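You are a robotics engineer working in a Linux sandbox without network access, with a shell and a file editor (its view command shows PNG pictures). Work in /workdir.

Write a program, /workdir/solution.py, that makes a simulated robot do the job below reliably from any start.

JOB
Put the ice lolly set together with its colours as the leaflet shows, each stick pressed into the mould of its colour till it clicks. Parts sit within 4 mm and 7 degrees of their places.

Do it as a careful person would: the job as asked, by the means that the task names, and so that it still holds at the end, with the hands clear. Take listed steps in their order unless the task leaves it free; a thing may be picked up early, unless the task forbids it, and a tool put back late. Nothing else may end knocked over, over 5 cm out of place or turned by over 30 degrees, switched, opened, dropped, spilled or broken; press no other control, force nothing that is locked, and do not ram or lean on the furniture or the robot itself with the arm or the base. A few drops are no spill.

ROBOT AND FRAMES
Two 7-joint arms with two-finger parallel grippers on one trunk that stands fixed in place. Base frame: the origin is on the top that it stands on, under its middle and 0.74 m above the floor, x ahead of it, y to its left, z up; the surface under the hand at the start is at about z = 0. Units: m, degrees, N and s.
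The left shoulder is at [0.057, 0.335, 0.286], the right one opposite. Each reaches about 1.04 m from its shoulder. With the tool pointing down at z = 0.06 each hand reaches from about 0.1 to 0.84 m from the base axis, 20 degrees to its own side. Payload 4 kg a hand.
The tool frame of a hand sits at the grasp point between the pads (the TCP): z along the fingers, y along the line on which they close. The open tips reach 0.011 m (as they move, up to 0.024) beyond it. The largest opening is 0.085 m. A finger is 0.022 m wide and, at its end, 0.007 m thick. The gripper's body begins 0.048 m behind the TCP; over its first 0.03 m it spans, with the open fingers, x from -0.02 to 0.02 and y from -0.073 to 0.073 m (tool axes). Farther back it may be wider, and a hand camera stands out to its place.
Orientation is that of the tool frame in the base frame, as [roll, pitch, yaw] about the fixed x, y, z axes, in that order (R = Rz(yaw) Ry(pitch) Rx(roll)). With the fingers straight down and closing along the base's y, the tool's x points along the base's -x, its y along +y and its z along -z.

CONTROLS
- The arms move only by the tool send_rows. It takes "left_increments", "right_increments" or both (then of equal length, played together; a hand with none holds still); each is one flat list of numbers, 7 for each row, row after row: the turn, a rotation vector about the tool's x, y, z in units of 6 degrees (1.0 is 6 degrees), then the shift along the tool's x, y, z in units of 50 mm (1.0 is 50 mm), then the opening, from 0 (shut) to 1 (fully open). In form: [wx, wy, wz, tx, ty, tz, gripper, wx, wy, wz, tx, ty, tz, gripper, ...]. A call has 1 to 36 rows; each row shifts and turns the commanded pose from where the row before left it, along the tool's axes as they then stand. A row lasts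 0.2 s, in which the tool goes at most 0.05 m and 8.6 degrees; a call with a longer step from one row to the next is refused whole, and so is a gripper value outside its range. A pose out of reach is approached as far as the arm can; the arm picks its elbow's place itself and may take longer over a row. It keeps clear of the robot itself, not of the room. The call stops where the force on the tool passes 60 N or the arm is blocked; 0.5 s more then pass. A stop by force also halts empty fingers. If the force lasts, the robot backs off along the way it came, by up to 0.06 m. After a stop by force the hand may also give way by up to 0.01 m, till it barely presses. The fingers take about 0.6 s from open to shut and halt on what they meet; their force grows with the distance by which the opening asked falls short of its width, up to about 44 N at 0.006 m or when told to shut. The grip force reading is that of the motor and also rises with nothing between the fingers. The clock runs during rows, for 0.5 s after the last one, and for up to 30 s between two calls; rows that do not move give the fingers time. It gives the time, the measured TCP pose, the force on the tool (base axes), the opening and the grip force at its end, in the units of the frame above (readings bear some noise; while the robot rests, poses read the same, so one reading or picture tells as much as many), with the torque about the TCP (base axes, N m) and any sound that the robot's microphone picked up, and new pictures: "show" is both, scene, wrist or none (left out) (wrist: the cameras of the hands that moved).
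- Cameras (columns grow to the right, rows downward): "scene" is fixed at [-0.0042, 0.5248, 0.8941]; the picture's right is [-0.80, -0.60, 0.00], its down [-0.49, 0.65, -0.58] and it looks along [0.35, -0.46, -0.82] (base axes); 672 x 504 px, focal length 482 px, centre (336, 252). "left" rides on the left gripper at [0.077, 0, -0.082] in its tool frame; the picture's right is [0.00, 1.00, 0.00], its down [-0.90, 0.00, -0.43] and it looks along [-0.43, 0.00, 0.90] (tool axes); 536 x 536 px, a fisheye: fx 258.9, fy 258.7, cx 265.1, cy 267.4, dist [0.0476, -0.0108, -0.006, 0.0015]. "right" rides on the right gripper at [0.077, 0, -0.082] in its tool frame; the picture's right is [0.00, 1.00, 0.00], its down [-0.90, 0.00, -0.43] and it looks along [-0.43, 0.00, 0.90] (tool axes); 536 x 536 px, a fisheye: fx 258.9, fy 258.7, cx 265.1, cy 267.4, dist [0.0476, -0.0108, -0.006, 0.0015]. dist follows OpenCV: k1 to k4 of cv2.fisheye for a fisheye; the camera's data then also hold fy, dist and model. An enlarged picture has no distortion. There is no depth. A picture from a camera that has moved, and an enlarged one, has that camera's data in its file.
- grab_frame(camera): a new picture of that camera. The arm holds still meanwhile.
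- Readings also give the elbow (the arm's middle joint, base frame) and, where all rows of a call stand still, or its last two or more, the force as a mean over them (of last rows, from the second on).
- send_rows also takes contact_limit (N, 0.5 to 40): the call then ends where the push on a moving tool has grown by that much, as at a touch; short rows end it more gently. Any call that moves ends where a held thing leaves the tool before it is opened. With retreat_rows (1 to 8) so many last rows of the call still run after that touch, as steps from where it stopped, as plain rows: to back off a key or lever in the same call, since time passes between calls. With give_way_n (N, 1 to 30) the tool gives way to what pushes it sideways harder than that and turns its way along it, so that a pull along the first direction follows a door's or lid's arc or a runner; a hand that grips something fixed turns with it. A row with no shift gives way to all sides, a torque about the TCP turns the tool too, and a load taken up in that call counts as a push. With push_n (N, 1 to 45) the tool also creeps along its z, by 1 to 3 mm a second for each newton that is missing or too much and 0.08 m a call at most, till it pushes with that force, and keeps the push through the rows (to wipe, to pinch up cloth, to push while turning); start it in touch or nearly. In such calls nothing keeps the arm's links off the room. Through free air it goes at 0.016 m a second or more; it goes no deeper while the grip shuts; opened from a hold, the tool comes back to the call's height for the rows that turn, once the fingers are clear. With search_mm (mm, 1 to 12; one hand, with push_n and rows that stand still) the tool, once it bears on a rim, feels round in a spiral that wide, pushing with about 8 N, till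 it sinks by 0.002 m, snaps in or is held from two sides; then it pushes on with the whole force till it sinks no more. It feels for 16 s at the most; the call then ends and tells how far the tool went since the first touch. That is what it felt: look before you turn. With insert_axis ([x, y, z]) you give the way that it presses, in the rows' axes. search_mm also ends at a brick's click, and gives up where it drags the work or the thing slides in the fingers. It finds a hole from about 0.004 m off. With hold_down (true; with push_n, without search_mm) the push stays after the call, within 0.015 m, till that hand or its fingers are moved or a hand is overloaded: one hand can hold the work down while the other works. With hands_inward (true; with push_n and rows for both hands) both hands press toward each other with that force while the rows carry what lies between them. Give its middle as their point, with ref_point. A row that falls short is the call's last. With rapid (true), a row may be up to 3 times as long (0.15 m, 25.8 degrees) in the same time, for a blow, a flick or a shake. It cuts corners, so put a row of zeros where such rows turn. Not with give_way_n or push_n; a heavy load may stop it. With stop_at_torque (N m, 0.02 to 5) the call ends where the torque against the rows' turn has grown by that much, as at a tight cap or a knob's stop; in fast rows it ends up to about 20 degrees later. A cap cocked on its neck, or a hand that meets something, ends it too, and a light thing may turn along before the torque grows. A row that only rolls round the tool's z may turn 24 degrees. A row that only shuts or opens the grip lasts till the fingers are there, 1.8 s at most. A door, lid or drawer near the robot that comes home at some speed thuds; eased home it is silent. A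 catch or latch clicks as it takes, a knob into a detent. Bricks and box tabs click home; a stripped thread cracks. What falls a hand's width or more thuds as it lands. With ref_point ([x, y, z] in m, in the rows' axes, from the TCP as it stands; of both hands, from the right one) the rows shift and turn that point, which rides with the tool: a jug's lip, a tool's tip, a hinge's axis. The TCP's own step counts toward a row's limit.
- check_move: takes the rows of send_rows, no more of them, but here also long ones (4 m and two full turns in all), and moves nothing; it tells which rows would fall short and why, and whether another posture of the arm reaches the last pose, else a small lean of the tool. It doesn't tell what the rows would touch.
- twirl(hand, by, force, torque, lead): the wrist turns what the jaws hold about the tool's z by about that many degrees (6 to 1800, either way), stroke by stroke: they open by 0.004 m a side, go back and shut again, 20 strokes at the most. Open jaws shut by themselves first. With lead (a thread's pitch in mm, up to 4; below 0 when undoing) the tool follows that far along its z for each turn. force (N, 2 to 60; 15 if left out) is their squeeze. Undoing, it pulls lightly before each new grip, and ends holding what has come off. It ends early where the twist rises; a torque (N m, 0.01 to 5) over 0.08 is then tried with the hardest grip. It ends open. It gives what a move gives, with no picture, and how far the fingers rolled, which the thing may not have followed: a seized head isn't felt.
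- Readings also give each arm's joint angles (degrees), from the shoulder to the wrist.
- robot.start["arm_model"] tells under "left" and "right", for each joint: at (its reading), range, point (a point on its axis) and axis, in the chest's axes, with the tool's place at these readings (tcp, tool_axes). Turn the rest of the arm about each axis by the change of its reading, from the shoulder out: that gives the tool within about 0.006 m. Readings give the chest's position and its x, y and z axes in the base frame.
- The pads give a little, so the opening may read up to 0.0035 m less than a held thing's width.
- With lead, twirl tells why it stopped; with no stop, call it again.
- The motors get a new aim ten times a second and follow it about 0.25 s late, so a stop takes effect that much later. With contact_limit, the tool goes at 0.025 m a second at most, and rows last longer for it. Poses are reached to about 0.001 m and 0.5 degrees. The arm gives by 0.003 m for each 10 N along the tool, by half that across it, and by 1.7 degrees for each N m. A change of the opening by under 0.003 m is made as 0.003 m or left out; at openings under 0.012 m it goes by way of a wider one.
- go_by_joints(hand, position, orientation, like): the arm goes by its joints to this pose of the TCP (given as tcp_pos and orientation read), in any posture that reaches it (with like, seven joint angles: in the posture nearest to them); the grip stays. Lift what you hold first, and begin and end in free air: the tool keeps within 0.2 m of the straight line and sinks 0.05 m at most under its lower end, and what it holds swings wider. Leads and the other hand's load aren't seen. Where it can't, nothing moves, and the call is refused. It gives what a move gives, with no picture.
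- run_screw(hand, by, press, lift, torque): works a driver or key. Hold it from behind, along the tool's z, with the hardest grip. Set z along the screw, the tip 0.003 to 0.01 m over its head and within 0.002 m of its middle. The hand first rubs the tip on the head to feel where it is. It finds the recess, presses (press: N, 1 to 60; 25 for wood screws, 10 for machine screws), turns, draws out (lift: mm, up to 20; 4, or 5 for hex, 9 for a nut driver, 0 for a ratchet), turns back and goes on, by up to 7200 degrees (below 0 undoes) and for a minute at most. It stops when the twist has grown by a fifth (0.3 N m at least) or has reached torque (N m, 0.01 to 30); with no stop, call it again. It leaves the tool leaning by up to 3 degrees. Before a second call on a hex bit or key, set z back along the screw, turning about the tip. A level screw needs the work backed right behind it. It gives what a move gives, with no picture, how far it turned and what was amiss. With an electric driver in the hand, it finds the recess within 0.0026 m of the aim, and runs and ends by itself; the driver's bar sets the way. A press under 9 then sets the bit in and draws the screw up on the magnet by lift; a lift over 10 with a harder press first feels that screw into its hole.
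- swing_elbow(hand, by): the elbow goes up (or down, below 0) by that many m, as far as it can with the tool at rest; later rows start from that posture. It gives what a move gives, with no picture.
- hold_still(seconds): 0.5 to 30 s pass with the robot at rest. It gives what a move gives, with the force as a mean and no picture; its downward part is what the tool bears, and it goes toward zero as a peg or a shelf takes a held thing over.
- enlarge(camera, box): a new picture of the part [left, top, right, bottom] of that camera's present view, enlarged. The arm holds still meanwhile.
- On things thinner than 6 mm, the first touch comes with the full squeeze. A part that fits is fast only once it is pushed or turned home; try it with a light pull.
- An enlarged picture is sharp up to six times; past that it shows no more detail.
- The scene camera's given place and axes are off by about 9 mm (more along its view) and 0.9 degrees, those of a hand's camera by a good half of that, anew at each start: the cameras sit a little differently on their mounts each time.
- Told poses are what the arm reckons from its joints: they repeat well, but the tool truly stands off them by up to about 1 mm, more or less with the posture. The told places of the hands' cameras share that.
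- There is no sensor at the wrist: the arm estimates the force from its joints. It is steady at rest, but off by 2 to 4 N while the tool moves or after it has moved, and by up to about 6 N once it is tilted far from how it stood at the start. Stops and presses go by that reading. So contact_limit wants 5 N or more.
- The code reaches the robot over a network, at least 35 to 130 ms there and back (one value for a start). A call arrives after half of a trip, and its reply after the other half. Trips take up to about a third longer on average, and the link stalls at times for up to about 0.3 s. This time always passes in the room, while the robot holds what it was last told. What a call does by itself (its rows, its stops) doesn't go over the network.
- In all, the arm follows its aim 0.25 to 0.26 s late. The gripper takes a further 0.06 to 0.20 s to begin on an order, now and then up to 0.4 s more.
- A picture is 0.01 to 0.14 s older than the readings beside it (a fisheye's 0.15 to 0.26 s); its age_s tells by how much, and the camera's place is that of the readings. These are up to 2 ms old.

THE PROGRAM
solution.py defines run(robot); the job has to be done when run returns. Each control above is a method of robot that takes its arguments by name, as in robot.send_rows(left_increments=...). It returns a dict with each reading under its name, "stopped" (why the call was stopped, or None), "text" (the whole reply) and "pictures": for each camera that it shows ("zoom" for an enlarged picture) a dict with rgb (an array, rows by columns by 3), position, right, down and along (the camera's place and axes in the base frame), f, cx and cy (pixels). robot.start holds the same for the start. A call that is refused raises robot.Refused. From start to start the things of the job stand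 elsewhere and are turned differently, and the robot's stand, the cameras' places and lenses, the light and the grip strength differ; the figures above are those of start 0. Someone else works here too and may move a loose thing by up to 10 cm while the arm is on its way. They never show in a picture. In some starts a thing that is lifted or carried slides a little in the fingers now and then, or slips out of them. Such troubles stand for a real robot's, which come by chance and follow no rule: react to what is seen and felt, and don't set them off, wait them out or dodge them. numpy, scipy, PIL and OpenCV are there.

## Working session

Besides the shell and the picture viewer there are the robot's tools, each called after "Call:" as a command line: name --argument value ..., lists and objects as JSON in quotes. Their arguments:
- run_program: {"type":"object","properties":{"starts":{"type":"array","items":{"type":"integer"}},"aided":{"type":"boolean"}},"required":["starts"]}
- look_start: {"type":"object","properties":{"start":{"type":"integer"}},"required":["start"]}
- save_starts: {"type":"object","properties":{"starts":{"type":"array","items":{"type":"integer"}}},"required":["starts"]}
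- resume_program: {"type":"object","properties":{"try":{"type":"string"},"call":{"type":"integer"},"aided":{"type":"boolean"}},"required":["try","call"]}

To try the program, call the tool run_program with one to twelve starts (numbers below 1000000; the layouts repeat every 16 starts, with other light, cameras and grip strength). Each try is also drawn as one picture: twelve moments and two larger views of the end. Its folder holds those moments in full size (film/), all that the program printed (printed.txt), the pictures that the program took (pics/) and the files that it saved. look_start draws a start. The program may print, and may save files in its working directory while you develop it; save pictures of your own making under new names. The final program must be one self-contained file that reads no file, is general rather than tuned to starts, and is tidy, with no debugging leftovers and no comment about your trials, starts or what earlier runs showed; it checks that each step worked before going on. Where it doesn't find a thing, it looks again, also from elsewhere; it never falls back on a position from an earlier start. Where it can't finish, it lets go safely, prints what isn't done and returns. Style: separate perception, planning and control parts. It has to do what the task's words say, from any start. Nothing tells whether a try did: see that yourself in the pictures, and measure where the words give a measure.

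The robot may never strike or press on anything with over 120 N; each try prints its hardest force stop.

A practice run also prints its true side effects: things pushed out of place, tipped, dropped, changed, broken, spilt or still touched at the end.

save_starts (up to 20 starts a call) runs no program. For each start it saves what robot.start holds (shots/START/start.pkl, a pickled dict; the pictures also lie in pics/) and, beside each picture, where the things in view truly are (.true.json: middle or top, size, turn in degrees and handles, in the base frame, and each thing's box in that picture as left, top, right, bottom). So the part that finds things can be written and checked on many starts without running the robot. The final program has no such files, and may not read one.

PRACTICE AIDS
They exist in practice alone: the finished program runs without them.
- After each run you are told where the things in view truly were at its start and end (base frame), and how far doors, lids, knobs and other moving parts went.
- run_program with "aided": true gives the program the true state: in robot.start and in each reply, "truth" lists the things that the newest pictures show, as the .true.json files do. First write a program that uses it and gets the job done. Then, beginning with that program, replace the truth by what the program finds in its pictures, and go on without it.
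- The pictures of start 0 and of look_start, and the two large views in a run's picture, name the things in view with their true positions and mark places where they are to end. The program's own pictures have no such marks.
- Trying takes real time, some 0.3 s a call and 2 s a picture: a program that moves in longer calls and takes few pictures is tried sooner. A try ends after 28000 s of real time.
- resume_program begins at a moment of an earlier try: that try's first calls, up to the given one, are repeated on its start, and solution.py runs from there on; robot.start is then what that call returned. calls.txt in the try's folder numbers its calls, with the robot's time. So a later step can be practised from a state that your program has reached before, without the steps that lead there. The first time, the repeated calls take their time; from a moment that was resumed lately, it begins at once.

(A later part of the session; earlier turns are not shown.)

```bash
cd /workdir; g(){ n=$(grep -n "$2" runs/027_start$1/log.txt | head -1 | cut -d: -f1); echo "== $1"; sed -n "$((n-$3)),$((n+$4))p" runs/027_start$1/log.txt | grep -v "seated\|DOUBT" | cut -c1-150; }; g 73 "purple mould slipped" 3 150; g 79 "does not get where" 8 8
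```

```text
== 73
  619    #383 send l {'contact_limit': 6.0} [448.4 551.5  84.9] F [ 0.2  1.  -0.1] w48.0 
  623 PLAN #385 purple mould ('0.9', None, None, 'left p0 lean0 pen0') 0.1s
  628    #387 go_b l {} [383.2 146.9 198.6] F [ 0.2  1.2 -1.2] w0.0 stopped : the held thing left the tool heard: thud
  631 PRINT Looking everything over: the purple mould slipped out of the left hand.
  631  look_at [270.2 107.3   5. ]
  638   ABSENT v120 ['purple mould']
  644   ABSENT v121 ['purple mould']
  656   ABSENT v122 ['purple mould']
  656    refit rack v122 q0.89 f0.94 n935 (270.8 106.7 50.7|-0.0 -0.1 -94.7) shift [ 0.6 -0.7 -0.  -0.1  0.   0.1 -0. ] 
  656 LOCATE purple mould
  656  look_at [380. 140.   0.]
  666    best purple mould v124 q0.82 f0.93 n159 (360.4 167.1 15.0|87.7 -14.2 174.0) shift [ -1.8   1.7 -10.6   0.8  14.2   0.7   0.1] 2.0s
  666 PLAN #405 purple mould None 0.1s
  666 PLAN #405 purple mould None 0.8s
  666 PLAN #405 purple mould None 0.5s
  666 PLAN #405 purple mould None 0.6s
  666 DRAG purple mould ('right', array([ 56.4, -20.5,   0. ]))
  704    #410 send r {'contact_limit': 6.0} [368.6 236.8  58.9] F [ 1.1 -0.5  0.6] w0.0 row 27 : 
  708    #412 send r {'push_n': 5.0} [425.3 215.2  37.5] F [-1.3  1.1  0.1] w0.0 
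  710  look_at [270.8 106.7   5. ]
  724    refit rack v127 q0.85 f0.88 n976 (272.1 104.1 50.4|-0.0 -0.0 -94.8) shift [ 1.3 -2.6 -0.3 -0.   0.  -0.1 -0. ] 
  724 LOCATE purple mould
  724  look_at [360. 220.   0.]
  734    best purple mould v129 q0.74 f0.74 n186 (362.0 163.4 14.9|87.0 0.0 173.9) shift [-2.8  0.3 -0.1  0.  -0.  -0.   0.2] 2.8s
  734 PLAN #429 purple mould None 0.1s
  734 PLAN #429 purple mould None 0.9s
  734 PLAN #429 purple mould None 0.5s
  734 PLAN #429 purple mould None 0.6s
  734 DRAG purple mould ('right', array([ 56.4, -20.5,   0. ]))
  766    #433 send r {'contact_limit': 6.0} [369.5 232.8  58.5] F [ 1.9 -0.6  0.8] w0.0 row 28 : 
  770    #435 send r {'push_n': 5.0} [427.1 211.   36. ] F [-0.6  1.  -0.5] w0.0 
  772  look_at [272.1 104.1   5. ]
  786    refit rack v132 q0.75 f0.81 n934 (271.9 104.6 50.6|-0.1 -0.1 -94.8) shift [-0.2  0.5 -0.1 -0.1  0.1  0.  -0. ] 
  786 LOCATE purple mould
  786  look_at [360. 220.   0.]
  798    best purple mould v134 q0.88 f0.96 n186 (362.3 163.0 14.9|86.9 -17.3 173.7) shift [ -0.8   3.2 -24.1   2.1  17.1   0.7   0.1] 2.3s
  798 PLAN #452 purple mould None 0.1s
  798 PLAN #452 purple mould None 0.9s
  798 PLAN #452 purple mould None 0.6s
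  798 PLAN #452 purple mould None 0.7s
  798 DRAG purple mould ('right', array([ 56.4, -20.5,   0. ]))
  831    #456 send r {'contact_limit': 6.0} [370.9 232.5  58.1] F [ 0.1 -1.4  0.4] w0.0 row 28 : 
  835    #458 send r {'push_n': 5.0} [428.3 210.3  34.5] F [0.7 0.6 1.5] w0.0 
  837  look_at [271.8 104.6   5. ]
  851    refit rack v137 q0.86 f0.94 n920 (272.1 104.2 50.4|-0.0 -0.0 -94.8) shift [ 0.3 -0.4 -0.3 -0.   0.  -0.  -0.1] 
  851 LOCATE purple mould
  851  look_at [360. 220.   0.]
  861    best purple mould v139 q0.77 f0.77 n186 (362.6 161.5 14.9|87.0 -0.0 172.9) shift [ 0.2  2.5 -0.   0.   0.  -1.   0.1] 2.2s
  861 PLAN #475 purple mould None 0.1s
  861 PLAN #475 purple mould None 1.0s
  861 PLAN #475 purple mould None 0.6s
  861 PLAN #475 purple mould None 0.7s
  861 DRAG purple mould ('right', array([ 56.4, -20.5,   0. ]))
  894    #479 send r {'contact_limit': 6.0} [371.2 229.9  58.1] F [-1.2 -3.1  0.1] w0.0 row 27 : 
  898    #481 send r {'push_n': 5.0} [427.7 209.1  34. ] F [-0.4 -0.3 -1.3] w0.0 
  900  look_at [272.1 104.2   5. ]
  914    refit rack v142 q0.85 f0.93 n932 (272.0 104.0 50.4|-0.0 0.0 -94.8) shift [-0.1 -0.2 -0.3  0.   0.   0.  -0.1] 
  914 PRINT Looking everything over: there is no way to bring the purple mould to its place.
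  914  look_at [272. 104.   5.]
  927    refit rack v145 q0.83 f0.90 n933 (271.9 104.6 50.1|-0.1 0.0 -94.9) shift [-0.2  0.5 -0.6  0.   0.1 -0.1 -0. ] 
  927 LOCATE purple mould
  927  look_at [380. 220.   0.]
  936    best purple mould v147 q0.84 f0.91 n185 (361.8 161.3 14.2|86.6 -11.4 172.7) shift [ -1.    1.2 -10.3   1.9  11.2  -0.1   0.2] 1.2s
  936 PLAN #507 purple mould None 0.1s
  936 PLAN #507 purple mould None 0.9s
  936 PLAN #507 purple mould None 0.5s
  936 PLAN #507 purple mould None 0.6s
  936 DRAG purple mould ('right', array([ 56.4, -20.5,   0. ]))
  967    #511 send r {'contact_limit': 6.0} [371.6 229.9  58.2] F [-0.8 -0.1  0.9] w0.0 row 28 : 
  972    #513 send r {'push_n': 5.0} [428.3 208.7  35.8] F [-0.1 -0.5 -0.3] w0.0 
  974  look_at [271.9 104.6   5. ]
  980   ABSENT v148 ['purple mould']
  983   ABSENT v149 ['purple mould']
  988   ABSENT v150 ['purple mould']
  988    refit rack v150 q0.86 f0.93 n937 (272.1 104.7 50.5|-0.0 -0.0 -94.8) shift [ 0.2  0.1 -0.2 -0.   0.   0.1 -0. ] 
== 79
  838 PLAN #511 blue stick ('6.1', 'right p3 lean1 pen1', 'left p0 lean52 pen0', 'left p0 lean0 pen0') 0.7s
  845    refit blue stick v157 q0.77 f0.71 n192 (613.5 -302.4 14.8|106.1 -0.0 -105.8) shift [-2.4 -0.9 -0.7 -0.  -0.1  0.  -0.6] 
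  848    refit blue stick v159 q0.80 f0.71 n361 (613.3 -302.5 14.5|106.2 -0.0 -106.0) shift [-0.2  0.  -1.1 -0.1 -0.2 -0.2 -0.8] 
  855    #524 send r {'contact_limit': 6.0} [ 657.1 -314.4   42.9] F [-3.7 -1.1  2.1] w32.9 
  858 PLAN #526 blue stick ('5.0', None, 'left p0 lean67 pen0', 'left p0 lean0 pen0') 0.3s
  872    held blue stick v161 q0.42 f0.72 n23 (497.9 11.8 97.9|92.4 -0.7 -179.5) shift [-0.4  1.5  0.3 -0.9  0.1  0.2 -0. ] 1.5s
  872    held blue stick v163 q0.62 f0.57 n152 (497.5 14.9 82.6|105.0 -2.6 174.5) shift [-6.8  4.1 -0.6  1.8  5.6  5.8  0.3] 0.8s
  880    #535 send l {'contact_limit': 14.0} [504.4  85.2  87.8] F [1.  0.7 1. ] w33.6 row 19 : the arm was blocked
  880 PRINT Trying again: the left arm does not get where it should.
  880 PLAN #535 blue stick ('4.9', None, 'left p0 lean85 pen0', 'left p0 lean15 pen0') 0.3s
  887    #537 go_b r {} [503.4 -43.1 166.6] F [-2.4  0.5  0.2] w0.0 stopped : the held thing left the tool heard: thud
  890 PRINT Looking everything over: the blue stick slipped out of the right hand.
  890  look_at [182.  130.9   5. ]
  907    refit rack v166 q0.81 f0.87 n738 (181.9 131.0 50.6|-0.0 0.0 -75.2) shift [-0.1  0.1 -0.1  0.   0.  -0.2 -0.1] 
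```

```bash
cd /workdir && ls && wc -l src/*.py && grep -n "def chroma" -A14 src/p3_perception.py && cat dev/build.py
```

```text
bak
dev
log.txt
pics
runs
shots
solution.py
src
start0
view
views.pkl
   176 src/p1_geometry.py
   220 src/p2_models.py
   660 src/p3_perception.py
    75 src/p4a_kin.py
   404 src/p4b_plan.py
   153 src/p5_control.py
   466 src/p6_job.py
  2154 total
38:def chroma(image):
39-    """The brightness of each pixel, how red it is against green, and how yellow against blue."""
40-    red, green, blue = cv2.split(image)
41-    total = red + green + blue + 15
42-    return total, (red - green) / total, ((red + green) / 2 - blue) / total
43-
44-
45-def labelled(image):
46-    """The label of each pixel of a balanced picture."""
47-    total, a, b = chroma(image)
48-    hue, strength = np.degrees(np.arctan2(b, a)), np.hypot(a, b)
49-    labels = np.where(total > 480, LABELS.index('white'), LABELS.index('shade')).astype(np.uint8)
50-    labels[(b < WARMEST_GREY) & (total < 540)] = LABELS.index('grey')
51-    for name, (first, last, least) in HUES.items():
52-        labels[((hue - first) % 360 < last - first) & (strength > least)] = LABELS.index(name)
import glob,sys
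s=''.join(open(f).read() for f in sorted(glob.glob('/workdir/src/p*.py')))
for extra in sys.argv[1:]: s+='\n\n'+open(f'/workdir/dev/{extra}.py').read()
open('/workdir/solution.py','w').write(s)
compile(s,'solution.py','exec');print(len(s.splitlines()),'lines')
```

```bash
cd /workdir && cat src/p6_job.py
```

```text
# ======================================================================================
# The job
# ======================================================================================

# From where the left hand first looks round, and its wrist's roll there; the right one mirrors it.
LOOKOUTS = ((.47, .24, .37, 120), (.45, -.02, .37, 40), (.25, .22, .36, -40), (.22, -.02, .33, -120))
# For each kind of part: how far above its seat it hangs clear, how far above it the tight part of
# the way begins, within what height it counts as being in, and how much play it has there.
Fitting = namedtuple('Fitting', 'clear tight home play')
FITTINGS = {END: Fitting(.010, .010, .004, .001), RACK: Fitting(.011, .011, .003, .002),
            MOULD: Fitting(.051, .051, .010, .003), STICK: Fitting(.056, .012, .006, .0015)}
# The forces with which a stick is pressed, till it clicks.
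PRESSES = (25, 38)
# Where to feel for a seat: along its x and y in units of the play, and turned by degrees.
NUDGES = ((0, 0, 0), (0, 0, 0), (1, 0, 0), (-1, 0, 0), (0, 1, 0), (0, -1, 0), (0, 0, .8), (0, 0, -.8),
          (1, 1, 0), (-1, -1, 0), (1, -1, 0), (-1, 1, 0),
          (0, 2.2, 0), (0, -2.2, 0), (2.2, 0, 0), (-2.2, 0, 0), (0, 3.5, 0), (0, -3.5, 0))


class Scout:
    """Moves the hands' cameras about to find things."""

    def __init__(self, body, scene):
        self.body, self.scene, self.planner = body, scene, body.planner

    def look_round(self, start):
        """Views of the whole table from high above."""
        body = self.body
        views = [body.view(arm, start['pictures'][hand]) for hand, arm in body.arms.items()]
        for arm in body.arms.values():
            arm.glide(moved(z=max(LOOKOUTS[0][2] - arm.pose[2, 3], 0)) @ arm.pose, .04)
        self.planner.choose_parking(0)
        for hand in ('right', 'left'):
            arm = body.arms[hand]
            for x, y, z, roll in LOOKOUTS:
                place = np.array([x, SIDE[hand] * y, z])
                way = place - self.planner.linkages[hand].shoulder
                yaw = math.degrees(math.atan2(way[1], way[0])) + 180 - SIDE[hand] * roll
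                stop = self.planner.best_stop(hand, [pointing_down(place, yaw)])
                if stop:
                    body.go_alone(arm, stop)
                    views.append(body.view(arm))
            body.park(arm)
            views.append(body.view(arm))
        return views

    def look_at(self, point, height=.2, count=2):
        """Views of a point from several sides, by whichever hand is better placed."""
        views = []
        for hand in sorted(SIDE, key=lambda hand: (self.body.arms[hand].load is not None,
                                                   length(point - self.body.arms[hand].pose[:3, 3]))):
            while len(views) < count:
                stop = self.planner.viewpoint(hand, point, height, [view.pose[:3, 3] for view in views])
                if stop is None:
                    break
                arm = self.body.arms[hand]
                try:
                    self.body.go_alone(arm, stop)
                except Barred:
                    break
                if arm.load is None and arm.width < WIDEST - .005:
                    arm.open(WIDEST)
                views.append(self.body.view(arm))
                self.notice_absent(views[-1])
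        return views

    def survey(self, start):
        """Finds everything; returns the colours of the six places as the leaflet shows them."""
        scene = self.scene
        views = self.look_round(start)
        scene.find_landmarks(views)
        scene.table = table_grid(views)
        for thing in scene.landmarks:
            if thing.lost:
                self.locate(thing, views)
        self.planner.choose_parking(60)
        for part in scene.parts:
            if part.lost:
                scene.find(part, views, scene.SURE)
        for part in scene.parts:
            if part.lost:
                self.locate(part, views)
        scene.table = table_grid(views, boxes_of(scene.parts))
        for _ in range(3):
            order = scene.colour_order(views)
            if order:
                return order
            views = self.look_at(apply(scene.leaflet.pose, KEY_PATCHES.mean(0) - [0, .06, 0]))
        raise Trouble('the colours on the leaflet cannot be made out')

    def locate(self, thing, views):
        """Looks where a thing seems to be, else where least was seen; adds what it sees to the views."""
        scene, points = self.scene, self.scene.table.points
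        last = None if thing.pose is None else thing.core
        remoteness = 1.0 if last is None else 1 + (length(points[:, :2] - last[:2]) / .1) ** 2
        if not thing.seated:
            thing.pose = None
        falls_home = scene.base.seated and thing.kind is (MOULD if scene.rack.seated else END)
        may_be_home = not thing.seated and (thing.has_been_seated or falls_home)
        tried = np.zeros(len(points))
        for attempt in range(14):
            if views and may_be_home and scene.in_seat(thing, views):
                scene.seat(thing)
                return
            region = {} if last is None or attempt > 8 else dict(centre=last, radius=.16 + .04 * attempt)
            fit = scene.best_fit(thing, views, anywhere=last is not None or attempt > 1, **region) if views else None
            spot = apply(fit.pose, thing.kind.core) if fit and fit.quality > .2 else None
            seen = spot is not None and exposure(views, spot[None], fit.others)[0]
            least = scene.SURE if seen < 4 else scene.GOOD if seen < 8 or attempt < 6 else scene.FAIR
            if spot is not None and min(fit.quality, fit.firmness + .05) > least and seen > .6:
                scene.note(thing, fit.pose)
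                return
            if spot is None or seen > 8 or tried[length(points - spot).argmin()] > 1.5:
                boxes = scene.others(thing)
                covered = (STAND + boxes).distances(points + .01 * UP).min(1) < .012
                need = (exposure(views, points + .01 * UP, boxes) + .05 + 2 * tried) * remoteness
                spot = points[np.where(covered & (attempt > 0 or last is None), np.inf, need).argmin()]
            tried += np.exp(-(length(points[:, :2] - spot[:2]) / .08) ** 2)
            views += self.look_at(spot, .43 if scene.leaflet.lost else .24 if thing.kind.small else .3)
        raise Missing(f'the {thing.name} is nowhere to be seen')

    def find_lost(self):
        views = []
        for thing in self.scene.things * 2:
            if thing.lost:
                self.locate(thing, views)

    def inspect(self):
        """Looks at the stand from several sides, to see that all that was put in is still in place."""
        scene = self.scene
        views = [] if scene.anchor.lost else self.look_at(scene.base.core, .28, 3)
        if not views or not scene.follow_stand(views):
            self.locate(scene.anchor, views)
        scene.check_stand(views)

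    def notice_absent(self, view):
        """Counts the things near the camera as lost that are no longer where they were; returns them."""
        scene, loads = self.scene, [arm.load for arm in self.body.arms.values()]
        absent = scene.absent([thing for thing in scene.things
                               if thing not in loads and (thing is scene.anchor or not thing.seated)], view)
        for thing in absent:
            thing.lost = True
        return absent


class Handler:
    """Picks parts up, passes them from hand to hand, and puts them in their places."""

    def __init__(self, body, scene, scout):
        self.body, self.scene, self.scout, self.planner = body, scene, scout, body.planner

    def look(self, arm, thing, spread=PINCHED):
        """Close views of a thing; the hold on what is held and the things round it are checked in them."""
        views = self.body.close_views(arm, thing)
        if arm.load:
            self.check_hold(arm, views, spread)
        absent = self.scout.notice_absent(views[0])
        if absent:
            raise Trouble(f'the {absent[0].name} is not where it was')
        return views

    def close_in(self, arm, part, grip):
        """Takes the last step to a part and shuts the fingers on it; else backs off."""
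        target = part.pose @ grip.pose
        arm.feel(target)
        if difference(arm.pose, target)[0] < .005:
            arm.shut()
            if arm.grips(grip.width):
                return
        arm.open(grip.opening)
        arm.glide(arm.pose @ moved(z=-BACK_OFF))
        part.lost = self.body.arms[OTHER[arm.hand]].load is not part
        raise Trouble(f'the {arm.hand} hand missed the {part.name}')

    def pick(self, part, visit):
        arm, grip, scene = self.body.arms[visit.hand], visit.grip, self.scene
        arm.open(grip.opening)
        self.body.go_alone(arm, visit.stop)
        views = []
        for back in (BACK_OFF / 2, BACK_OFF / 5):
            views += self.look(arm, part)
            fit = scene.refit(part, views)
            if fit.quality < scene.FAIR or fit.firmness < .2:
                part.lost = True
                raise Trouble(f'the {part.name} does not lie as it seemed')
            scene.note(part, fit.pose)
            if not self.planner.still_works(arm.hand, part, part.pose, grip, False):
                raise Trouble(f'the {part.name} needs another grip')
            arm.settle(part.pose @ grip.pose @ moved(z=-back), .0006)
        self.close_in(arm, part, grip)
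        arm.hold(part, part.pose)
        way_out = self.planner.way_out(part)
        if way_out.any():
            arm.feel(moved(*way_out) @ arm.pose, BUMP)
        arm.rise(PICK_LIFT)

    def check_hold(self, arm, views, spread):
        """Sees how the part really sits in the fingers."""
        fit = self.scene.held_fit(arm.load, arm.pose, views, spread)
        if fit.quality < self.scene.FAIR:
            raise Trouble(f'it is unclear how the {arm.load.name} sits in the {arm.hand} hand')
        arm.hold(arm.load, fit.pose)

    def hand_over(self, part, handover):
        body, grip = self.body, handover.taking.grip
        taker, giver = body.arms[handover.taking.hand], body.arms[OTHER[handover.taking.hand]]
        body.go_alone(giver, handover.stop)
        taker.open(grip.opening)
        body.go(taker, handover.taking.stop)
        self.check_hold(giver, body.close_views(giver, part), ASKEW)
        views = []
        for back in (BACK_OFF / 2, BACK_OFF / 5):
            views += body.close_views(taker, part)
            self.check_hold(giver, views, OFFERED)
            if not self.planner.hands_fit(giver.grip, grip, .002):
                raise Trouble(f'the {part.name} has shifted in the {giver.hand} hand')
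            taker.settle(part.pose @ grip.pose @ moved(z=-back), .0006)
        self.close_in(taker, part, grip)
        taker.hold(part, part.pose)
        giver.open(giver.width + HANDOVER_SLACK)
        giver.glide(giver.pose @ moved(z=-BACK_OFF))
        self.check_hold(taker, body.close_views(taker, part), PINCHED)

    def see_stand(self, views):
        if not self.scene.follow_stand(views):
            self.scene.anchor.lost = True
            raise Trouble(f'the {self.scene.anchor.name} is not where it was')

    def see_seat(self, part, views):
        """Where a part belongs, by the stand or by its own mould."""
        scene, mouth = self.scene, None
        if part.kind is STICK:
            mouth = (scene.mouth(part.colour, views, scene.SURE)
                     or scene.mouth(part.colour, views, scene.FAIR if scene.follow_stand(views) else scene.GOOD))
        if not mouth and part is not scene.rack:
            self.see_stand(views)
        seat = scene.base.pose @ part.seat
        if mouth:
            seat[:2, 3] = mouth
        return seat

    def aim(self, arm, goal):
        """Looks at the held part and at its seat; returns the goal as it now appears."""
        part = arm.load
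        seat = self.see_seat(part, self.look(arm, part))
        goal = nearest_twin(seat, goal)
        if not self.planner.still_works(arm.hand, part, goal, arm.grip, True):
            raise Trouble(f'the {part.name} cannot go in as it is held')
        return goal

    @staticmethod
    def push_home(arm, goal):
        """Lowers the held part toward its seat, and presses a stick in; says whether it is home."""
        part, fitting = arm.load, FITTINGS[arm.load.kind]

        def gap():
            return part.pose[2, 3] - goal[2, 3]

        arm.heard_click = False
        arm.feel(moved(z=-.004) @ goal @ arm.grip.pose, stride=2 * fitting.play)
        if not arm.heard_click and .003 < gap() < fitting.tight - .004:
            arm.feel(moved(z=-.004 - gap()) @ arm.pose, 10, .002)
        if part.kind is not STICK:
            return gap() < fitting.home
        for force in PRESSES:
            if gap() < fitting.home and not arm.heard_click:
                arm.feel(moved(z=-.045) @ arm.pose, force, .002)
        # A stick that has clicked before brings its mould along, and has only to go all the way down.
        return arm.heard_click or part.has_been_seated and gap() < 0

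    def insert(self, arm, goal):
        """Feels for the seat at and round the goal; says whether the held part went home."""
        part, fitting = arm.load, FITTINGS[arm.load.kind]
        for x, y, turn in NUDGES:
            nudged = goal @ moved(x * fitting.play, y * fitting.play) @ turned('z', turn)
            arm.settle(moved(z=fitting.tight + .005) @ nudged @ arm.grip.pose)
            if self.push_home(arm, nudged):
                return True
            arm.rise(goal[2, 3] + fitting.tight + .006 - part.pose[2, 3])
        return False

    def let_go(self, arm):
        arm.open(arm.width + RELEASE_SLACK)
        arm.glide(arm.pose @ moved(z=-BACK_OFF))

    def fit_in(self, part, visit):
        """Puts a held part into its seat and checks it there."""
        arm, goal, scene = self.body.arms[visit.hand], visit.pose, self.scene
        beside = part is scene.rack and self.planner.stop_beside(arm.hand, visit.stop, goal)
        if beside:
            self.body.go_alone(arm, beside)
            self.see_stand(self.look(arm, scene.base))
        self.body.go_alone(arm, visit.stop)
        goal = self.aim(arm, goal)
        arm.settle(moved(z=FITTINGS[part.kind].clear + .014) @ goal @ arm.grip.pose, .0006)
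        goal = self.aim(arm, goal)
        arm.settle(moved(z=FITTINGS[part.kind].clear + .009) @ goal @ arm.grip.pose, .0006)
        if not self.insert(arm, goal):
            arm.rise(goal[2, 3] + PLACE_LIFT - part.pose[2, 3])
            raise Misfit(f'the {part.name} did not go home')
        self.let_go(arm)
        scene.seat(part)
        views = self.body.close_views(arm, part)
        if part is not scene.rack:
            scene.follow_stand(views)
        scene.check_seats([part], views)
        if not part.seated:
            raise Trouble(f'the {part.name} does not sit in its place')

    def lay_down(self, part, visit):
        arm = self.body.arms[visit.hand]
        self.body.go_alone(arm, visit.stop)
        self.look(arm, part, ASKEW)
        arm.settle(moved(z=.012) @ visit.pose @ arm.grip.pose, .001)
        arm.feel(moved(z=-.002) @ visit.pose @ arm.grip.pose, stride=.002)
        self.let_go(arm)
        part.pose = visit.pose

    def draw_out(self, drag):
        """Bears lightly on a part with shut fingers and draws it along."""
        arm = self.body.arms[drag.hand]
        arm.shut()
        self.body.go_alone(arm, drag.stop)
        if arm.feel(moved(z=-.012) @ drag.touch, stride=.002)['stopped']:
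            arm.rise(-.002)
            arm.glide(moved(*drag.way) @ arm.pose, .004, push_n=LIGHT_PUSH)
        arm.rise(PICK_LIFT)

    def shed(self, arm):
        """Sets the held part down on bare table by feel, however it may sit in the fingers."""
        part, stop = arm.load, self.planner.shedding_stop(arm.hand, self.scene.table)
        self.body.go_alone(arm, stop)
        arm.feel(moved(z=.002 - gripper(arm.width).lowest(arm.pose[None])[0]) @ arm.pose, stride=.005)
        self.let_go(arm)
        part.lost = True


class Job:
    """Builds the set in the leaflet's order."""

    def __init__(self, robot):
        self.robot, self.scene = robot, Scene()
        self.body = Body(robot, self.scene.things)
        self.planner = self.body.planner
        self.scout = Scout(self.body, self.scene)
        self.handler = Handler(self.body, self.scene, self.scout)

    def bring(self, part, goals, put):
        """Works step by step, planning anew each time; says whether `put` has left the part at a goal."""
        shunned, troubles = [], Counter()
        while troubles.total() < 12:
            plan = None
            try:
                self.scout.find_lost()
                if part.seated:
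                    return True
                plan = self.planner.transfer(part, goals(), shunned)
                if plan is None or troubles[Misfit] == 2:
                    return False
                if plan.picking:
                    self.handler.pick(part, plan.picking)
                elif plan.handover:
                    self.handler.hand_over(part, plan.handover)
                else:
                    put(part, plan.placing)
                    return True
            except (Dropped, Missing):
                raise
            except Trouble as trouble:
                print(f'Trying again: {trouble}.')
                troubles[type(trouble)] += 1
                if plan and plan.picking:
                    shunned.append(plan.picking)
                if troubles.total() % 3 == 0:
                    self.start_afresh(part)
        raise Trouble(f'the {part.name} keeps going wrong')

    def start_afresh(self, part):
        """Empties the hands, and forgets where exactly a part is."""
        self.empty_hands()
        part.lost = True

    def seats(self, part):
        return [self.scene.base.pose @ part.seat @ twin for twin in (np.eye(4), HALF_TURN)]

    def places_aside(self, part, rest):
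        """Where a part could rest on the table, if possible so that it can be taken straight to its seat."""
        def leads_on(place):
            laid = copy.copy(part)
            laid.pose = place
            return self.planner.transfer(laid, self.seats(part))

        free = self.planner.free_places(part, rest, self.scene.table)
        return list(filter(leads_on, free)) or free

    def set_aside(self, part):
        """Gets a part to lie elsewhere: lays it there, or else sets it down anyhow or draws it along."""
        for rest in part.kind.rests[:3]:
            if self.bring(part, functools.partial(self.places_aside, part, rest), self.handler.lay_down):
                return
        if not any(arm.load for arm in self.body.arms.values()):
            drag = self.planner.drag(part, self.scene.table)
            if drag:
                self.handler.draw_out(drag)
        self.start_afresh(part)

    def install(self, part):
        """Brings a part to its seat; if that fails, sets it aside and sees to what it should go into."""
        for _ in range(4):
            for loose in self.scene.lying_on_stand():
                if loose is not part:
                    self.set_aside(loose)
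            if self.bring(part, lambda: self.seats(part), self.handler.fit_in):
                return
            self.set_aside(part)
            seated = [other for other in self.scene.parts if other.seated]
            self.scout.inspect()
            if not all(other.seated for other in seated):
                raise Trouble('a part has come out of its place')
        raise Trouble(f'there is no way to bring the {part.name} to its place')

    def build(self):
        """Installs part after part; after a mishap and at the end, goes over the stand again."""
        sequence = self.scene.assign_seats(self.scout.survey(self.robot.start))
        patience = 30
        while patience > 0:
            patience -= 1
            try:
                self.empty_hands()
                if any(part.seated for part in sequence):
                    self.scout.inspect()
                    self.scout.find_lost()
                if all(part.seated for part in sequence):
                    return
                for part in sequence:
                    if not part.seated:
                        self.install(part)
            except Trouble as trouble:
                print(f'Looking everything over: {trouble}.')
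                patience -= 0 if isinstance(trouble, Dropped) else 5

    def empty_hands(self):
        for arm in self.body.arms.values():
            if arm.load:
                self.handler.shed(arm)

    def finish(self):
        """Leaves the hands empty and clear of the work."""
        with contextlib.suppress(Trouble):
            self.empty_hands()
        for arm in self.body.arms.values():
            with contextlib.suppress(Trouble):
                self.body.park(arm)


def run(robot):
    job = Job(robot)
    try:
        job.build()
    except (Trouble, robot.Refused) as trouble:
        print(f'Giving up: {trouble}.')
    job.finish()
    missing = [part.name for part in job.scene.parts if not part.seated]
    print(f'Not done: {", ".join(missing)}.' if missing else 'The set is put together.')
```

```bash
cd /workdir && cat src/p4b_plan.py
```

```text
# A tool pose with the posture that reaches it.
Stop = namedtuple('Stop', 'pose joints')
# A way to hold a part: the tool's pose in the part's frame, the part's width between the pads,
# the opening with which the fingers come, and how much less it is liked.
Grip = namedtuple('Grip', 'pose width opening penalty')
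# A hand at a part: `pose` is the part's, `stop` is where the hand waits before it goes in.
Visit = namedtuple('Visit', 'cost hand grip pose stop')
# A hand-over: the giver's stop, and the taker's visit to the part that is held there.
Handover = namedtuple('Handover', 'cost stop taking')
# How a part gets to a goal: `picking` and `handover` are None where they are not needed.
Transfer = namedtuple('Transfer', 'cost picking handover placing')
# How shut fingers draw a part along: from a stop down to the tool pose that touches it, then by a way.
Drag = namedtuple('Drag', 'cost hand stop touch way')

OTHER = {'left': 'right', 'right': 'left'}
SIDE = {'left': 1, 'right': -1}
BACK_OFF, PICK_LIFT, PLACE_LIFT, DRAG_LENGTH = 0.07, 0.08, 0.12, 0.06
RELEASE_SLACK, HANDOVER_SLACK = 0.008, 0.016
LINK_RADIUS = 0.052
# By how many degrees each joint strays from its straight way in the search for a way round.
STRAYING = (25, 20, 10, 20, 20, 20, 20)
SHARED_REACH = np.array([.38, 0, 0])


def pointing_down(position, yaw, lean=0.0):
    return moved(*position) @ turned('z', yaw) @ turned('y', -lean) @ POINTING_DOWN


def sweeping(width, opening):
    """The room that the hand takes while its fingers move between a width and an opening."""
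    return gripper(opening).placed(moved(z=finger_reach(width) - finger_reach(opening)))


def backing_off(grip):
    """The tool's poses in the part's frame as it leaves a grip."""
    return np.array([grip.pose @ moved(z=-back) for back in (0, BACK_OFF / 2, BACK_OFF)])


@functools.cache
def grips_of(kind):
    """All the ways to hold a part that leave the hand clear of it."""
    grips = []
    for pinch in kind.pinches:
        across = Z_AXIS if pinch.axis[2] == 0 else X_AXIS
        centred = framed(pinch.point, across, pinch.axis)
        for depth, slack, skew in itertools.product(pinch.depths, (.022, .011), pinch.skews):
            poses = np.array([centred @ turned('y', angle) @ turned('z', flip) @ turned('x', skew)
                              @ moved(z=depth - finger_reach(pinch.width))
                              for angle in range(0, 360, 15) for flip in (0, 180)])
            clear = gripper(pinch.width + .005 + abs(skew) * .0004).clearance(poses, kind.solid) > .001
            penalty = pinch.penalty + (slack < .02) + (depth < pinch.depths[0]) + abs(skew) / 4
            grips += [Grip(pose, pinch.width, pinch.width + slack, penalty) for pose in poses[clear]]
    return grips


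class Planner:
    """Chooses hands, grips, viewpoints and paths among the things as they were last seen."""

    def __init__(self, start, arms, things):
        self.arms, self.things = arms, things
        self.linkages = {hand: Linkage(start, hand) for hand in arms}
        self.parking = {hand: Stop(arm.pose, arm.joints) for hand, arm in arms.items()}
        self.chance = np.random.default_rng(0)

    def arm_boxes(self, hand, stop=None):
        """An arm at a stop, or as it stands."""
        arm, linkage = self.arms[hand], self.linkages[hand]
        tool, joints = stop or (arm.pose, arm.joints)
        elbow = linkage.forward(joints[None])[0][0]
        chain = [linkage.shoulder, elbow, *apply(tool, np.outer([-linkage.HAND, -.21], UP))]
        boxes = gripper(WIDEST if stop else arm.width).placed(tool)
        for first, last in zip(chain, chain[1:]):
            boxes += Boxes(framed((first + last) / 2, last - first, np.array([.1, 1, .01])),
                           [.047, .047, length(last - first) / 2 + .04])
        return boxes

    def obstacles(self, but=None):
        return STAND + boxes_of(thing for thing in self.things if thing is not but)

    def with_other_parked(self, hand, but=None):
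        return self.obstacles(but) + self.arm_boxes(OTHER[hand], self.parking[OTHER[hand]])

    def arm_gaps(self, hand, joints, obstacles):
        """The gap between the obstacles and the arm's links, for each posture."""
        linkage = self.linkages[hand]
        elbows, wrists, tools = linkage.forward(joints)
        flange = tools[:, :3, 3] - .2 * tools[:, :3, 2]
        points = ([linkage.shoulder + share * (elbows - linkage.shoulder) for share in (.45, .65, .85)]
                  + [elbows + share * (wrists - elbows) for share in (0, .25, .5, .75, 1)]
                  + [(wrists + flange) / 2, flange])
        points = np.stack(points, axis=1)
        return np.minimum(obstacles.distances(points).min((1, 2)), points[..., 2].min(1)) - LINK_RADIUS

    def rate(self, hand, strokes, body, obstacles, margin):
        """For strokes of tool poses: their cost, infinite where barred, and their first postures."""
        count, steps = strokes.shape[:2]
        joints, strain = self.linkages[hand].postures(strokes.reshape(-1, 4, 4))
        joints, strain = joints.reshape(count, steps, -1, 7), strain.reshape(count, steps, -1).max(1)
        strain[np.abs(joints - joints[:, :1])[..., [3, 4, 5, 6]].max((1, 3)) > 50] = np.inf
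        strain += np.abs(joints[:, 0] - self.arms[hand].joints).max(-1) / 500
        hand_gaps = np.zeros(count)
        reached = np.flatnonzero(np.isfinite(strain.min(1)))
        tools = strokes[reached].reshape(-1, 4, 4)
        hand_gaps[reached] = np.minimum(body.clearance(tools, obstacles),
                                        2 * body.lowest(tools)).reshape(-1, steps).min(1)
        strain[hand_gaps < margin] = np.inf
        costs, firsts = np.full(count, np.inf), np.zeros((count, 7))
        for swivel in np.argsort(strain, axis=1).T:
            open_ = np.flatnonzero(np.isinf(costs) & np.isfinite(strain[np.arange(count), swivel]))
            if not len(open_):
                break
            postures = joints[open_, :, swivel[open_]]
            gaps = self.arm_gaps(hand, postures.reshape(-1, 7), obstacles).reshape(-1, steps).min(1)
            crowding = 3 * np.exp(-hand_gaps[open_] / .005) + 2 * np.exp(-np.maximum(gaps, 0) / .02)
            costs[open_] = np.where(gaps > .012, strain[open_, swivel[open_]] + crowding, np.inf)
            firsts[open_] = postures[:, 0]
        return costs, firsts

    def best_stop(self, hand, poses, extra=0.0, obstacles=None):
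        """The best of several free-standing tool poses, or None."""
        poses = np.array(poses)
        costs, joints = self.rate(hand, poses[:, None], self.arms[hand].body(),
                                  obstacles or self.with_other_parked(hand), margin=.015)
        best = (costs + extra).argmin()
        return Stop(poses[best], joints[best]) if np.isfinite(costs[best]) else None

    def choose_parking(self, spread):
        """Folds each arm high up before its shoulder, turned outward by as much as there is room."""
        for hand, linkage in self.linkages.items():
            turns = SIDE[hand] * np.linspace(spread, 0, 4)
            poses = [moved(*linkage.shoulder[:2]) @ turned('z', turn) @ pointing_down((.3, 0, .4), 180)
                     for turn in turns]
            self.parking[hand] = (self.best_stop(hand, poses, np.arange(4) * .3, self.obstacles())
                                  or self.parking[hand])

    def viewpoint(self, hand, point, height, shunned=()):
        """A stop from which the hand's camera sees a point from about a height, away from some places."""
        poses, extra = [], []
        toward = unit((self.linkages[hand].shoulder - point) * [1, 1, 0])
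        for yaw, rise, nearer, aside, lean in itertools.product(
                range(0, 360, 45), (0, .07, .14), (-.08, 0, .08, .16, .24), (-.08, 0, .08), (0, .5)):
            eye = point * [1, 1, 0] + (height + rise) * UP + nearer * toward + aside * np.cross(UP, toward)
            pose = twist([*eye, *lean * np.cross(UP, toward)]) @ pointing_down((0, 0, 0), yaw) @ moved(*-CAMERA_PLACE)
            askance = angle_between(point - eye, pose[:3, :3] @ [-.2, 0, 1])
            if askance < 35 and all(length((eye - place)[:2]) > .09 for place in shunned):
                poses.append(pose)
                extra.append(12 * length(eye - point) + askance / 40 + lean)
        return self.best_stop(hand, poses, np.array(extra)) if poses else None

    def raised(self, hand, stop):
        """Stops above another, in much the same posture."""
        linkage = self.linkages[hand]
        toward = unit((linkage.shoulder - stop.pose[:3, 3]) * [1, 1, 0])
        poses = np.array([moved(*(rise * UP + nearer * toward)) @ stop.pose for rise, nearer
                          in itertools.product((0, .06, .12, .2, .28), (0, .09, -.09)) if rise or nearer])
        joints, strain = linkage.postures(poses)
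        change = np.abs(joints - stop.joints).max(-1)
        costs = np.where(change < 100, strain + change / 30, np.inf)
        return [Stop(pose, postures[cost.argmin()])
                for pose, postures, cost in zip(poses, joints, costs) if np.isfinite(cost.min())]

    def route(self, hand, goal):
        """Stops that lead the arm by its joints to a goal, over or round whatever is in the way.

        The quickest chain of stops is taken, and its legs are made dearer if they prove too tight.
        """
        arm, linkage = self.arms[hand], self.linkages[hand]
        body, ends = arm.body(), (Stop(arm.pose, arm.joints), goal)
        obstacles = self.obstacles(arm.load) + self.arm_boxes(OTHER[hand])

        def gaps(joints, tools):
            return np.minimum.reduce([body.clearance(tools, obstacles), body.lowest(tools),
                                      self.arm_gaps(hand, joints, obstacles)])

        end_gaps = [gaps(end.joints[None], end.pose[None])[0] for end in ends]

        def shortfall(first, last):
            shares = np.linspace(0, 1, 4 + int(np.abs(last.joints - first.joints).max() / 3))[:, None]
            joints = first.joints + shares * (last.joints - first.joints)
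            tools = linkage.forward(joints)[2]
            tools[:, :3, 3] += (1 - shares) * (first.pose[:3, 3] - tools[0, :3, 3])
            wanted = np.min([gap - .003 + .15 * length(tools[:, :3, 3] - end.pose[:3, 3])
                             for gap, end in zip(end_gaps, ends)], axis=0, initial=.025)
            return (wanted - gaps(joints, tools)).max(initial=0)

        strays = np.clip(np.linspace(arm.joints, goal.joints, 120) + self.chance.normal(0, STRAYING, (120, 7)),
                         *(linkage.limits + [15, -15]).T)
        tools = linkage.forward(strays)[2]
        clear = (gaps(strays, tools) > .028) & (body.lowest(tools) > .1)
        stops = [*ends, *self.raised(hand, ends[0]), *self.raised(hand, goal)]
        tolls = np.repeat([8, 30], [len(stops), clear.sum()])
        stops += map(Stop, tools[clear], strays[clear])
        postures = np.array([stop.joints for stop in stops])
        costs = np.abs(postures[:, None] - postures).max(-1) + tolls[:, None] + tolls
        shortfalls = {}
        while len(shortfalls) < 400:
            before, legs, here = dijkstra(costs, indices=1, return_predecessors=True)[1], [], 0
            while here != 1:
                legs.append((here, before[here]))
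                here = before[here]
            leg = next((leg for leg in (legs[-1], *legs) if leg not in shortfalls), None)
            if leg is None:
                if max(map(shortfalls.get, legs)) > .012:
                    break
                return [stop for first, last in legs for stop in self.straightened(hand, stops[first], stops[last])]
            shortfalls[leg] = shortfall(stops[leg[0]], stops[leg[1]])
            if shortfalls[leg] > 0:
                costs[[number for number in leg if number > 1]] += 8
                costs[leg[::-1]] += 100 + 1e5 * shortfalls[leg]
        raise Barred(f'there is no clear way for the {hand} arm')

    def straightened(self, hand, first, last):
        """The end of a leg, after as many stops along it as keep each piece fairly straight."""
        joints = np.linspace(first.joints, last.joints, 9)
        tools = self.linkages[hand].forward(joints)[2]
        places = tools[:, :3, 3]
        if (length(places - np.linspace(places[0], places[-1], 9)).max() < .15
                and places[:, 2].min() > places[[0, -1], 2].min() - .035):
            return [last]
        middle = Stop(tools[4], joints[4])
        return self.straightened(hand, first, middle) + self.straightened(hand, middle, last)

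    def way_out(self, part):
        """How a part has to be drawn aside, lest it catch under the leaflet or the rack when it is lifted."""
        overhead = boxes_of(thing for thing in self.things
                            if thing.kind in (LEAFLET, RACK) and thing.top > part.top + .005)
        rises = np.arange(.01, .2, .02)

        def gap(shifts):
            poses = np.array([moved(*shift) for shift in shifts]) @ part.pose
            return part.kind.solid.clearance(poses, overhead, .01).min()

        def merit(way):
            return gap(way + np.outer(rises, UP)) + gap(np.outer((.25, .5, .75), way)) - .05 * length(way)

        if gap(np.outer(rises, UP)) > .002:
            return np.zeros(3)
        return max((turned('z', yaw)[:3, :3] @ (reach, 0, .008)
                    for reach in (.02, .04, .06, .09) for yaw in range(0, 360, 30)), key=merit)

    def visits(self, hand, thing, pose, grips, placing, margin=.002):
        """For each grip, the visit by which the hand picks the part at a pose or places it there."""
        tools = pose @ np.array([grip.pose for grip in grips])
        lean = angle_between(tools[:, :3, 2], -UP)
        lift, steepest, aside = (PLACE_LIFT, 47, 0) if placing else (PICK_LIFT, 62, self.way_out(thing))
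        along = [tools @ moved(z=-back) for back in (BACK_OFF, BACK_OFF / 2, BACK_OFF / 5)]
        above = [moved(*aside + rise * UP) @ tools for rise in (lift, lift / 3)]
        strokes = np.stack((above + along if placing else along + above) + [tools], axis=1)
        obstacles = self.with_other_parked(hand, but=thing)
        sizes = [(grip.width, grip.width + RELEASE_SLACK if placing else grip.opening) for grip in grips]
        visits = [None] * len(grips)
        for size in set(sizes):
            chosen = [n for n, other in enumerate(sizes) if other == size and lean[n] < steepest]
            if chosen:
                rated = self.rate(hand, strokes[chosen], sweeping(*size), obstacles, margin)
                for n, cost, joints in zip(chosen, *rated):
                    if np.isfinite(cost):
                        cost += (lean[n] / (20 if placing else 30)) ** 2 + grips[n].penalty / 2
                        visits[n] = Visit(cost, hand, grips[n], pose, Stop(strokes[n, 0], joints))
        return visits

    def still_works(self, hand, thing, pose, grip, placing):
        """Whether a planned visit can go ahead, now that the part is better seen."""
        return self.visits(hand, thing, pose, [grip], placing, margin=0.0)[0] is not None

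    def stop_beside(self, hand, stop, pose):
        """A stop to the side of another, from which the camera sees past the held rack."""
        return self.best_stop(hand, [moved(*(aside * pose[:3, 1] + rise * UP)) @ stop.pose
                                     for aside in (-.2, .2) for rise in (0, .04)])

    @staticmethod
    def hands_fit(held, taken, margin):
        """Whether one hand can come to its grip on a part, and the other then leave its own."""
        def clears(moving, opening, still):
            return sweeping(moving.width, opening).clearance(
                backing_off(moving), gripper(still.width).placed(still.pose)).min() > margin

        return clears(taken, taken.opening, held) and clears(held, held.width + HANDOVER_SLACK, taken)

    def handover(self, thing, giver, held, taken):
        """Where a hand that holds a part by one grip can offer it for the other's grip, or None."""
        taker, first, second = OTHER[giver], held.pose[:3, 2], taken.pose[:3, 2]
        if not 55 < angle_between(first, second) < 140 or not self.hands_fit(held, taken, .006):
            return None
        way_in, way_out = backing_off(taken)[::-1], backing_off(held)
        taking, giving = sweeping(taken.width, taken.opening), sweeping(held.width, held.width + HANDOVER_SLACK)
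        between = framed((held.pose[:3, 3] + taken.pose[:3, 3]) / 2, first + second, first - second)
        level = framed((0, 0, 0), -UP, -SIDE[giver] * Y_AXIS) @ inverse(between)
        turns = np.array([turned('z', yaw) @ turned('x', tilt) @ level
                          for yaw in (-50, -25, 0, 25, 50) for tilt in (-15, 0, 15)])
        places = np.array([moved(*place) for place in itertools.product(
            (.26, .38, .5), (-.24, -.12, 0, .12, .24), (.13, .17, .22))])
        poses = (places[:, None] @ turns).reshape(-1, 4, 4)
        obstacles = self.obstacles(but=thing)
        load = thing.kind.solid.placed(inverse(held.pose))
        give, give_joints = self.rate(giver, poses[:, None] @ way_out[::2], giving + load, obstacles, .025)
        poses, give, give_joints = (array[np.isfinite(give)] for array in (poses, give, give_joints))
        if not len(poses):
            return None
        take, take_joints = self.rate(taker, poses[:, None] @ way_in[::2], taking, obstacles, .025)
        beneath = obstacles.distances(poses[:, :3, 3] * [1, 1, 0]).min(1)
        costs = give + take + 8 * poses[:, 2, 3] + np.exp(-beneath / .05)
        for best in np.argsort(costs)[:min(10, np.isfinite(costs).sum())]:
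            stop = Stop(poses[best] @ held.pose, give_joints[best])
            if self.arm_gaps(taker, take_joints[best][None], self.arm_boxes(giver, stop))[0] > .04:
                waiting = Stop(poses[best] @ way_in[0], take_joints[best])
                return Handover(costs[best] / 2 + 2, stop, Visit(0.0, taker, taken, poses[best], waiting))
        return None

    def transfer(self, thing, goals, shunned=()):
        """The best way to bring a part to one of the goal poses, or None."""
        holder = next((arm for arm in self.arms.values() if arm.load is thing), None)
        grips = grips_of(thing.kind) + ([holder.grip] if holder else [])
        placings = {hand: [min(filter(None, visits), key=lambda visit: visit.cost, default=None)
                           for visits in zip(*(self.visits(hand, thing, goal, grips, True) for goal in goals))]
                    for hand in self.arms}
        if holder:
            sources = [(0.0, holder.hand, len(grips) - 1, None)]
        else:
            sources = [(visit.cost + 2 * sum(hand == bad.hand and difference(visit.grip.pose, bad.grip.pose)[1] < 20
                                             for bad in shunned), hand, number, visit)
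                       for hand in self.arms
                       for number, visit in enumerate(self.visits(hand, thing, thing.pose, grips, False)) if visit]
        plans = [Transfer(cost + placings[hand][number].cost, picking, None, placings[hand][number])
                 for cost, hand, number, picking in sources if placings[hand][number]]
        best = min(plans, key=lambda plan: plan.cost, default=None)
        pairs = sorted(((source[0] + placing.cost, source, placing) for source in sources
                        for placing in placings[OTHER[source[1]]] if placing), key=lambda pair: pair[0])
        found = 0
        for cost, (_, hand, number, picking), placing in pairs[:1500]:
            if found == 4 or best and best.cost < cost + 3:
                break
            handover = self.handover(thing, hand, grips[number], placing.grip)
            found += handover is not None
            if handover and (best is None or cost + handover.cost < best.cost):
                best = Transfer(cost + handover.cost, picking, handover, placing)
        return best

    def clutter(self, table, but):
        """All that is known to stand on the table, and whatever else was seen there."""
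        points = table.points[~table.bare]
        return self.obstacles(but) + Boxes([moved(*point) for point in points], np.full((len(points), 3), .01))

    @staticmethod
    def free_spots(table):
        return table.points[table.bare & (length(table.points - SHARED_REACH) < .42)][::3]

    def free_places(self, thing, rest, table):
        """Poses in which a part could be laid aside on bare table, best in reach of both hands."""
        spots = self.free_spots(table)
        outline_box = bounding([apply(rest, thing.kind.points)])
        poses = np.array([moved(*spot) @ turned('z', yaw) for spot in spots for yaw in range(0, 360, 45)])
        room = outline_box.clearance(poses, self.clutter(table, thing), .05)
        merit = room - .1 * length(poses[:, :3, 3] - SHARED_REACH) - .03 * length(poses[:, :3, 3] - thing.core)
        places = []
        for best in np.argsort(-merit):
            if room[best] > .015 and all(distance > .08 or angle > 50 for distance, angle in
                                         (difference(poses[best], place) for place in places)):
                places.append(poses[best])
                if len(places) == 14:
                    break
        return [place @ rest @ twin for place in places for twin in (np.eye(4), HALF_TURN)]

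    def drag(self, thing, table):
        """The best way to draw a hemmed-in part into the open, or None."""
        ways = np.array([DRAG_LENGTH * turned('z', yaw)[:3, 0] for yaw in range(0, 360, 20)])
        room = sum(thing.kind.solid.clearance(np.array([moved(*share * way) for way in ways]) @ thing.pose,
                                              self.clutter(table, thing), .04) for share in (.3, .6, 1))
        merit = room - .2 * length(thing.core + ways - SHARED_REACH)
        point = apply(thing.pose, np.array(thing.kind.pinches[0].point))
        touches = np.array([pointing_down(point, yaw, lean) @ moved(z=-finger_reach(0))
                            for yaw in range(0, 360, 30) for lean in (0, -20, 20)])
        drags = []
        for hand, best in itertools.product(self.arms, np.argsort(-merit)[:5]):
            path = [moved(z=PICK_LIFT), moved(z=PICK_LIFT / 3), *(moved(*share * ways[best]) for share in (0, .5, 1))]
            strokes = np.array(path) @ touches[:, None]
            costs, joints = self.rate(hand, strokes, gripper(0), self.with_other_parked(hand, but=thing), .003)
            costs += angle_between(touches[:, :3, 2], -UP) / 20 - 100 * merit[best]
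            drags += [Drag(costs[n], hand, Stop(strokes[n, 0], joints[n]), touches[n], ways[best])
                      for n in np.flatnonzero(np.isfinite(costs))]
        return min(drags, key=lambda drag: drag.cost, default=None)

    def shedding_stop(self, hand, table):
        """A stop over bare table from which the held part, lowered, has least far to tip."""
        arm, poses, extra = self.arms[hand], [], []
        body, core = arm.body(), apply(inverse(arm.grip.pose), arm.load.kind.core)
        spots = self.free_spots(table)
        room = np.minimum(self.clutter(table, arm.load).distances(spots + .02 * UP).min(1), .12)
        merit = room - .1 * length(spots - SHARED_REACH)
        for yaw, lean in itertools.product(range(0, 360, 45), (0, -30, 30, -55, 55)):
            pose = pointing_down((0, 0, 0), yaw, lean)
            pose = moved(*-apply(pose, core)[:2], -body.lowest(pose[None])[0]) @ pose
            steady = arm.load.kind.at_rest(pose @ inverse(arm.grip.pose)) is not None
            for best in np.argsort(-merit)[:36:3]:
                poses.append(moved(*spots[best]) @ pose)
                extra.append((0 if steady else 60 * apply(pose, core)[2]) + abs(lean) / 60 - 40 * merit[best])
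        strokes = np.array([moved(z=rise) for rise in (.1, .05, .01)]) @ np.array(poses)[:, None]
        costs, joints = self.rate(hand, strokes, body, self.with_other_parked(hand, but=arm.load), .008)
        best = (costs + extra).argmin()
        if np.isinf(costs[best]):
            raise Trouble(f'there is no room to set the {arm.load.name} down')
        return Stop(strokes[best, 0], joints[best])
```

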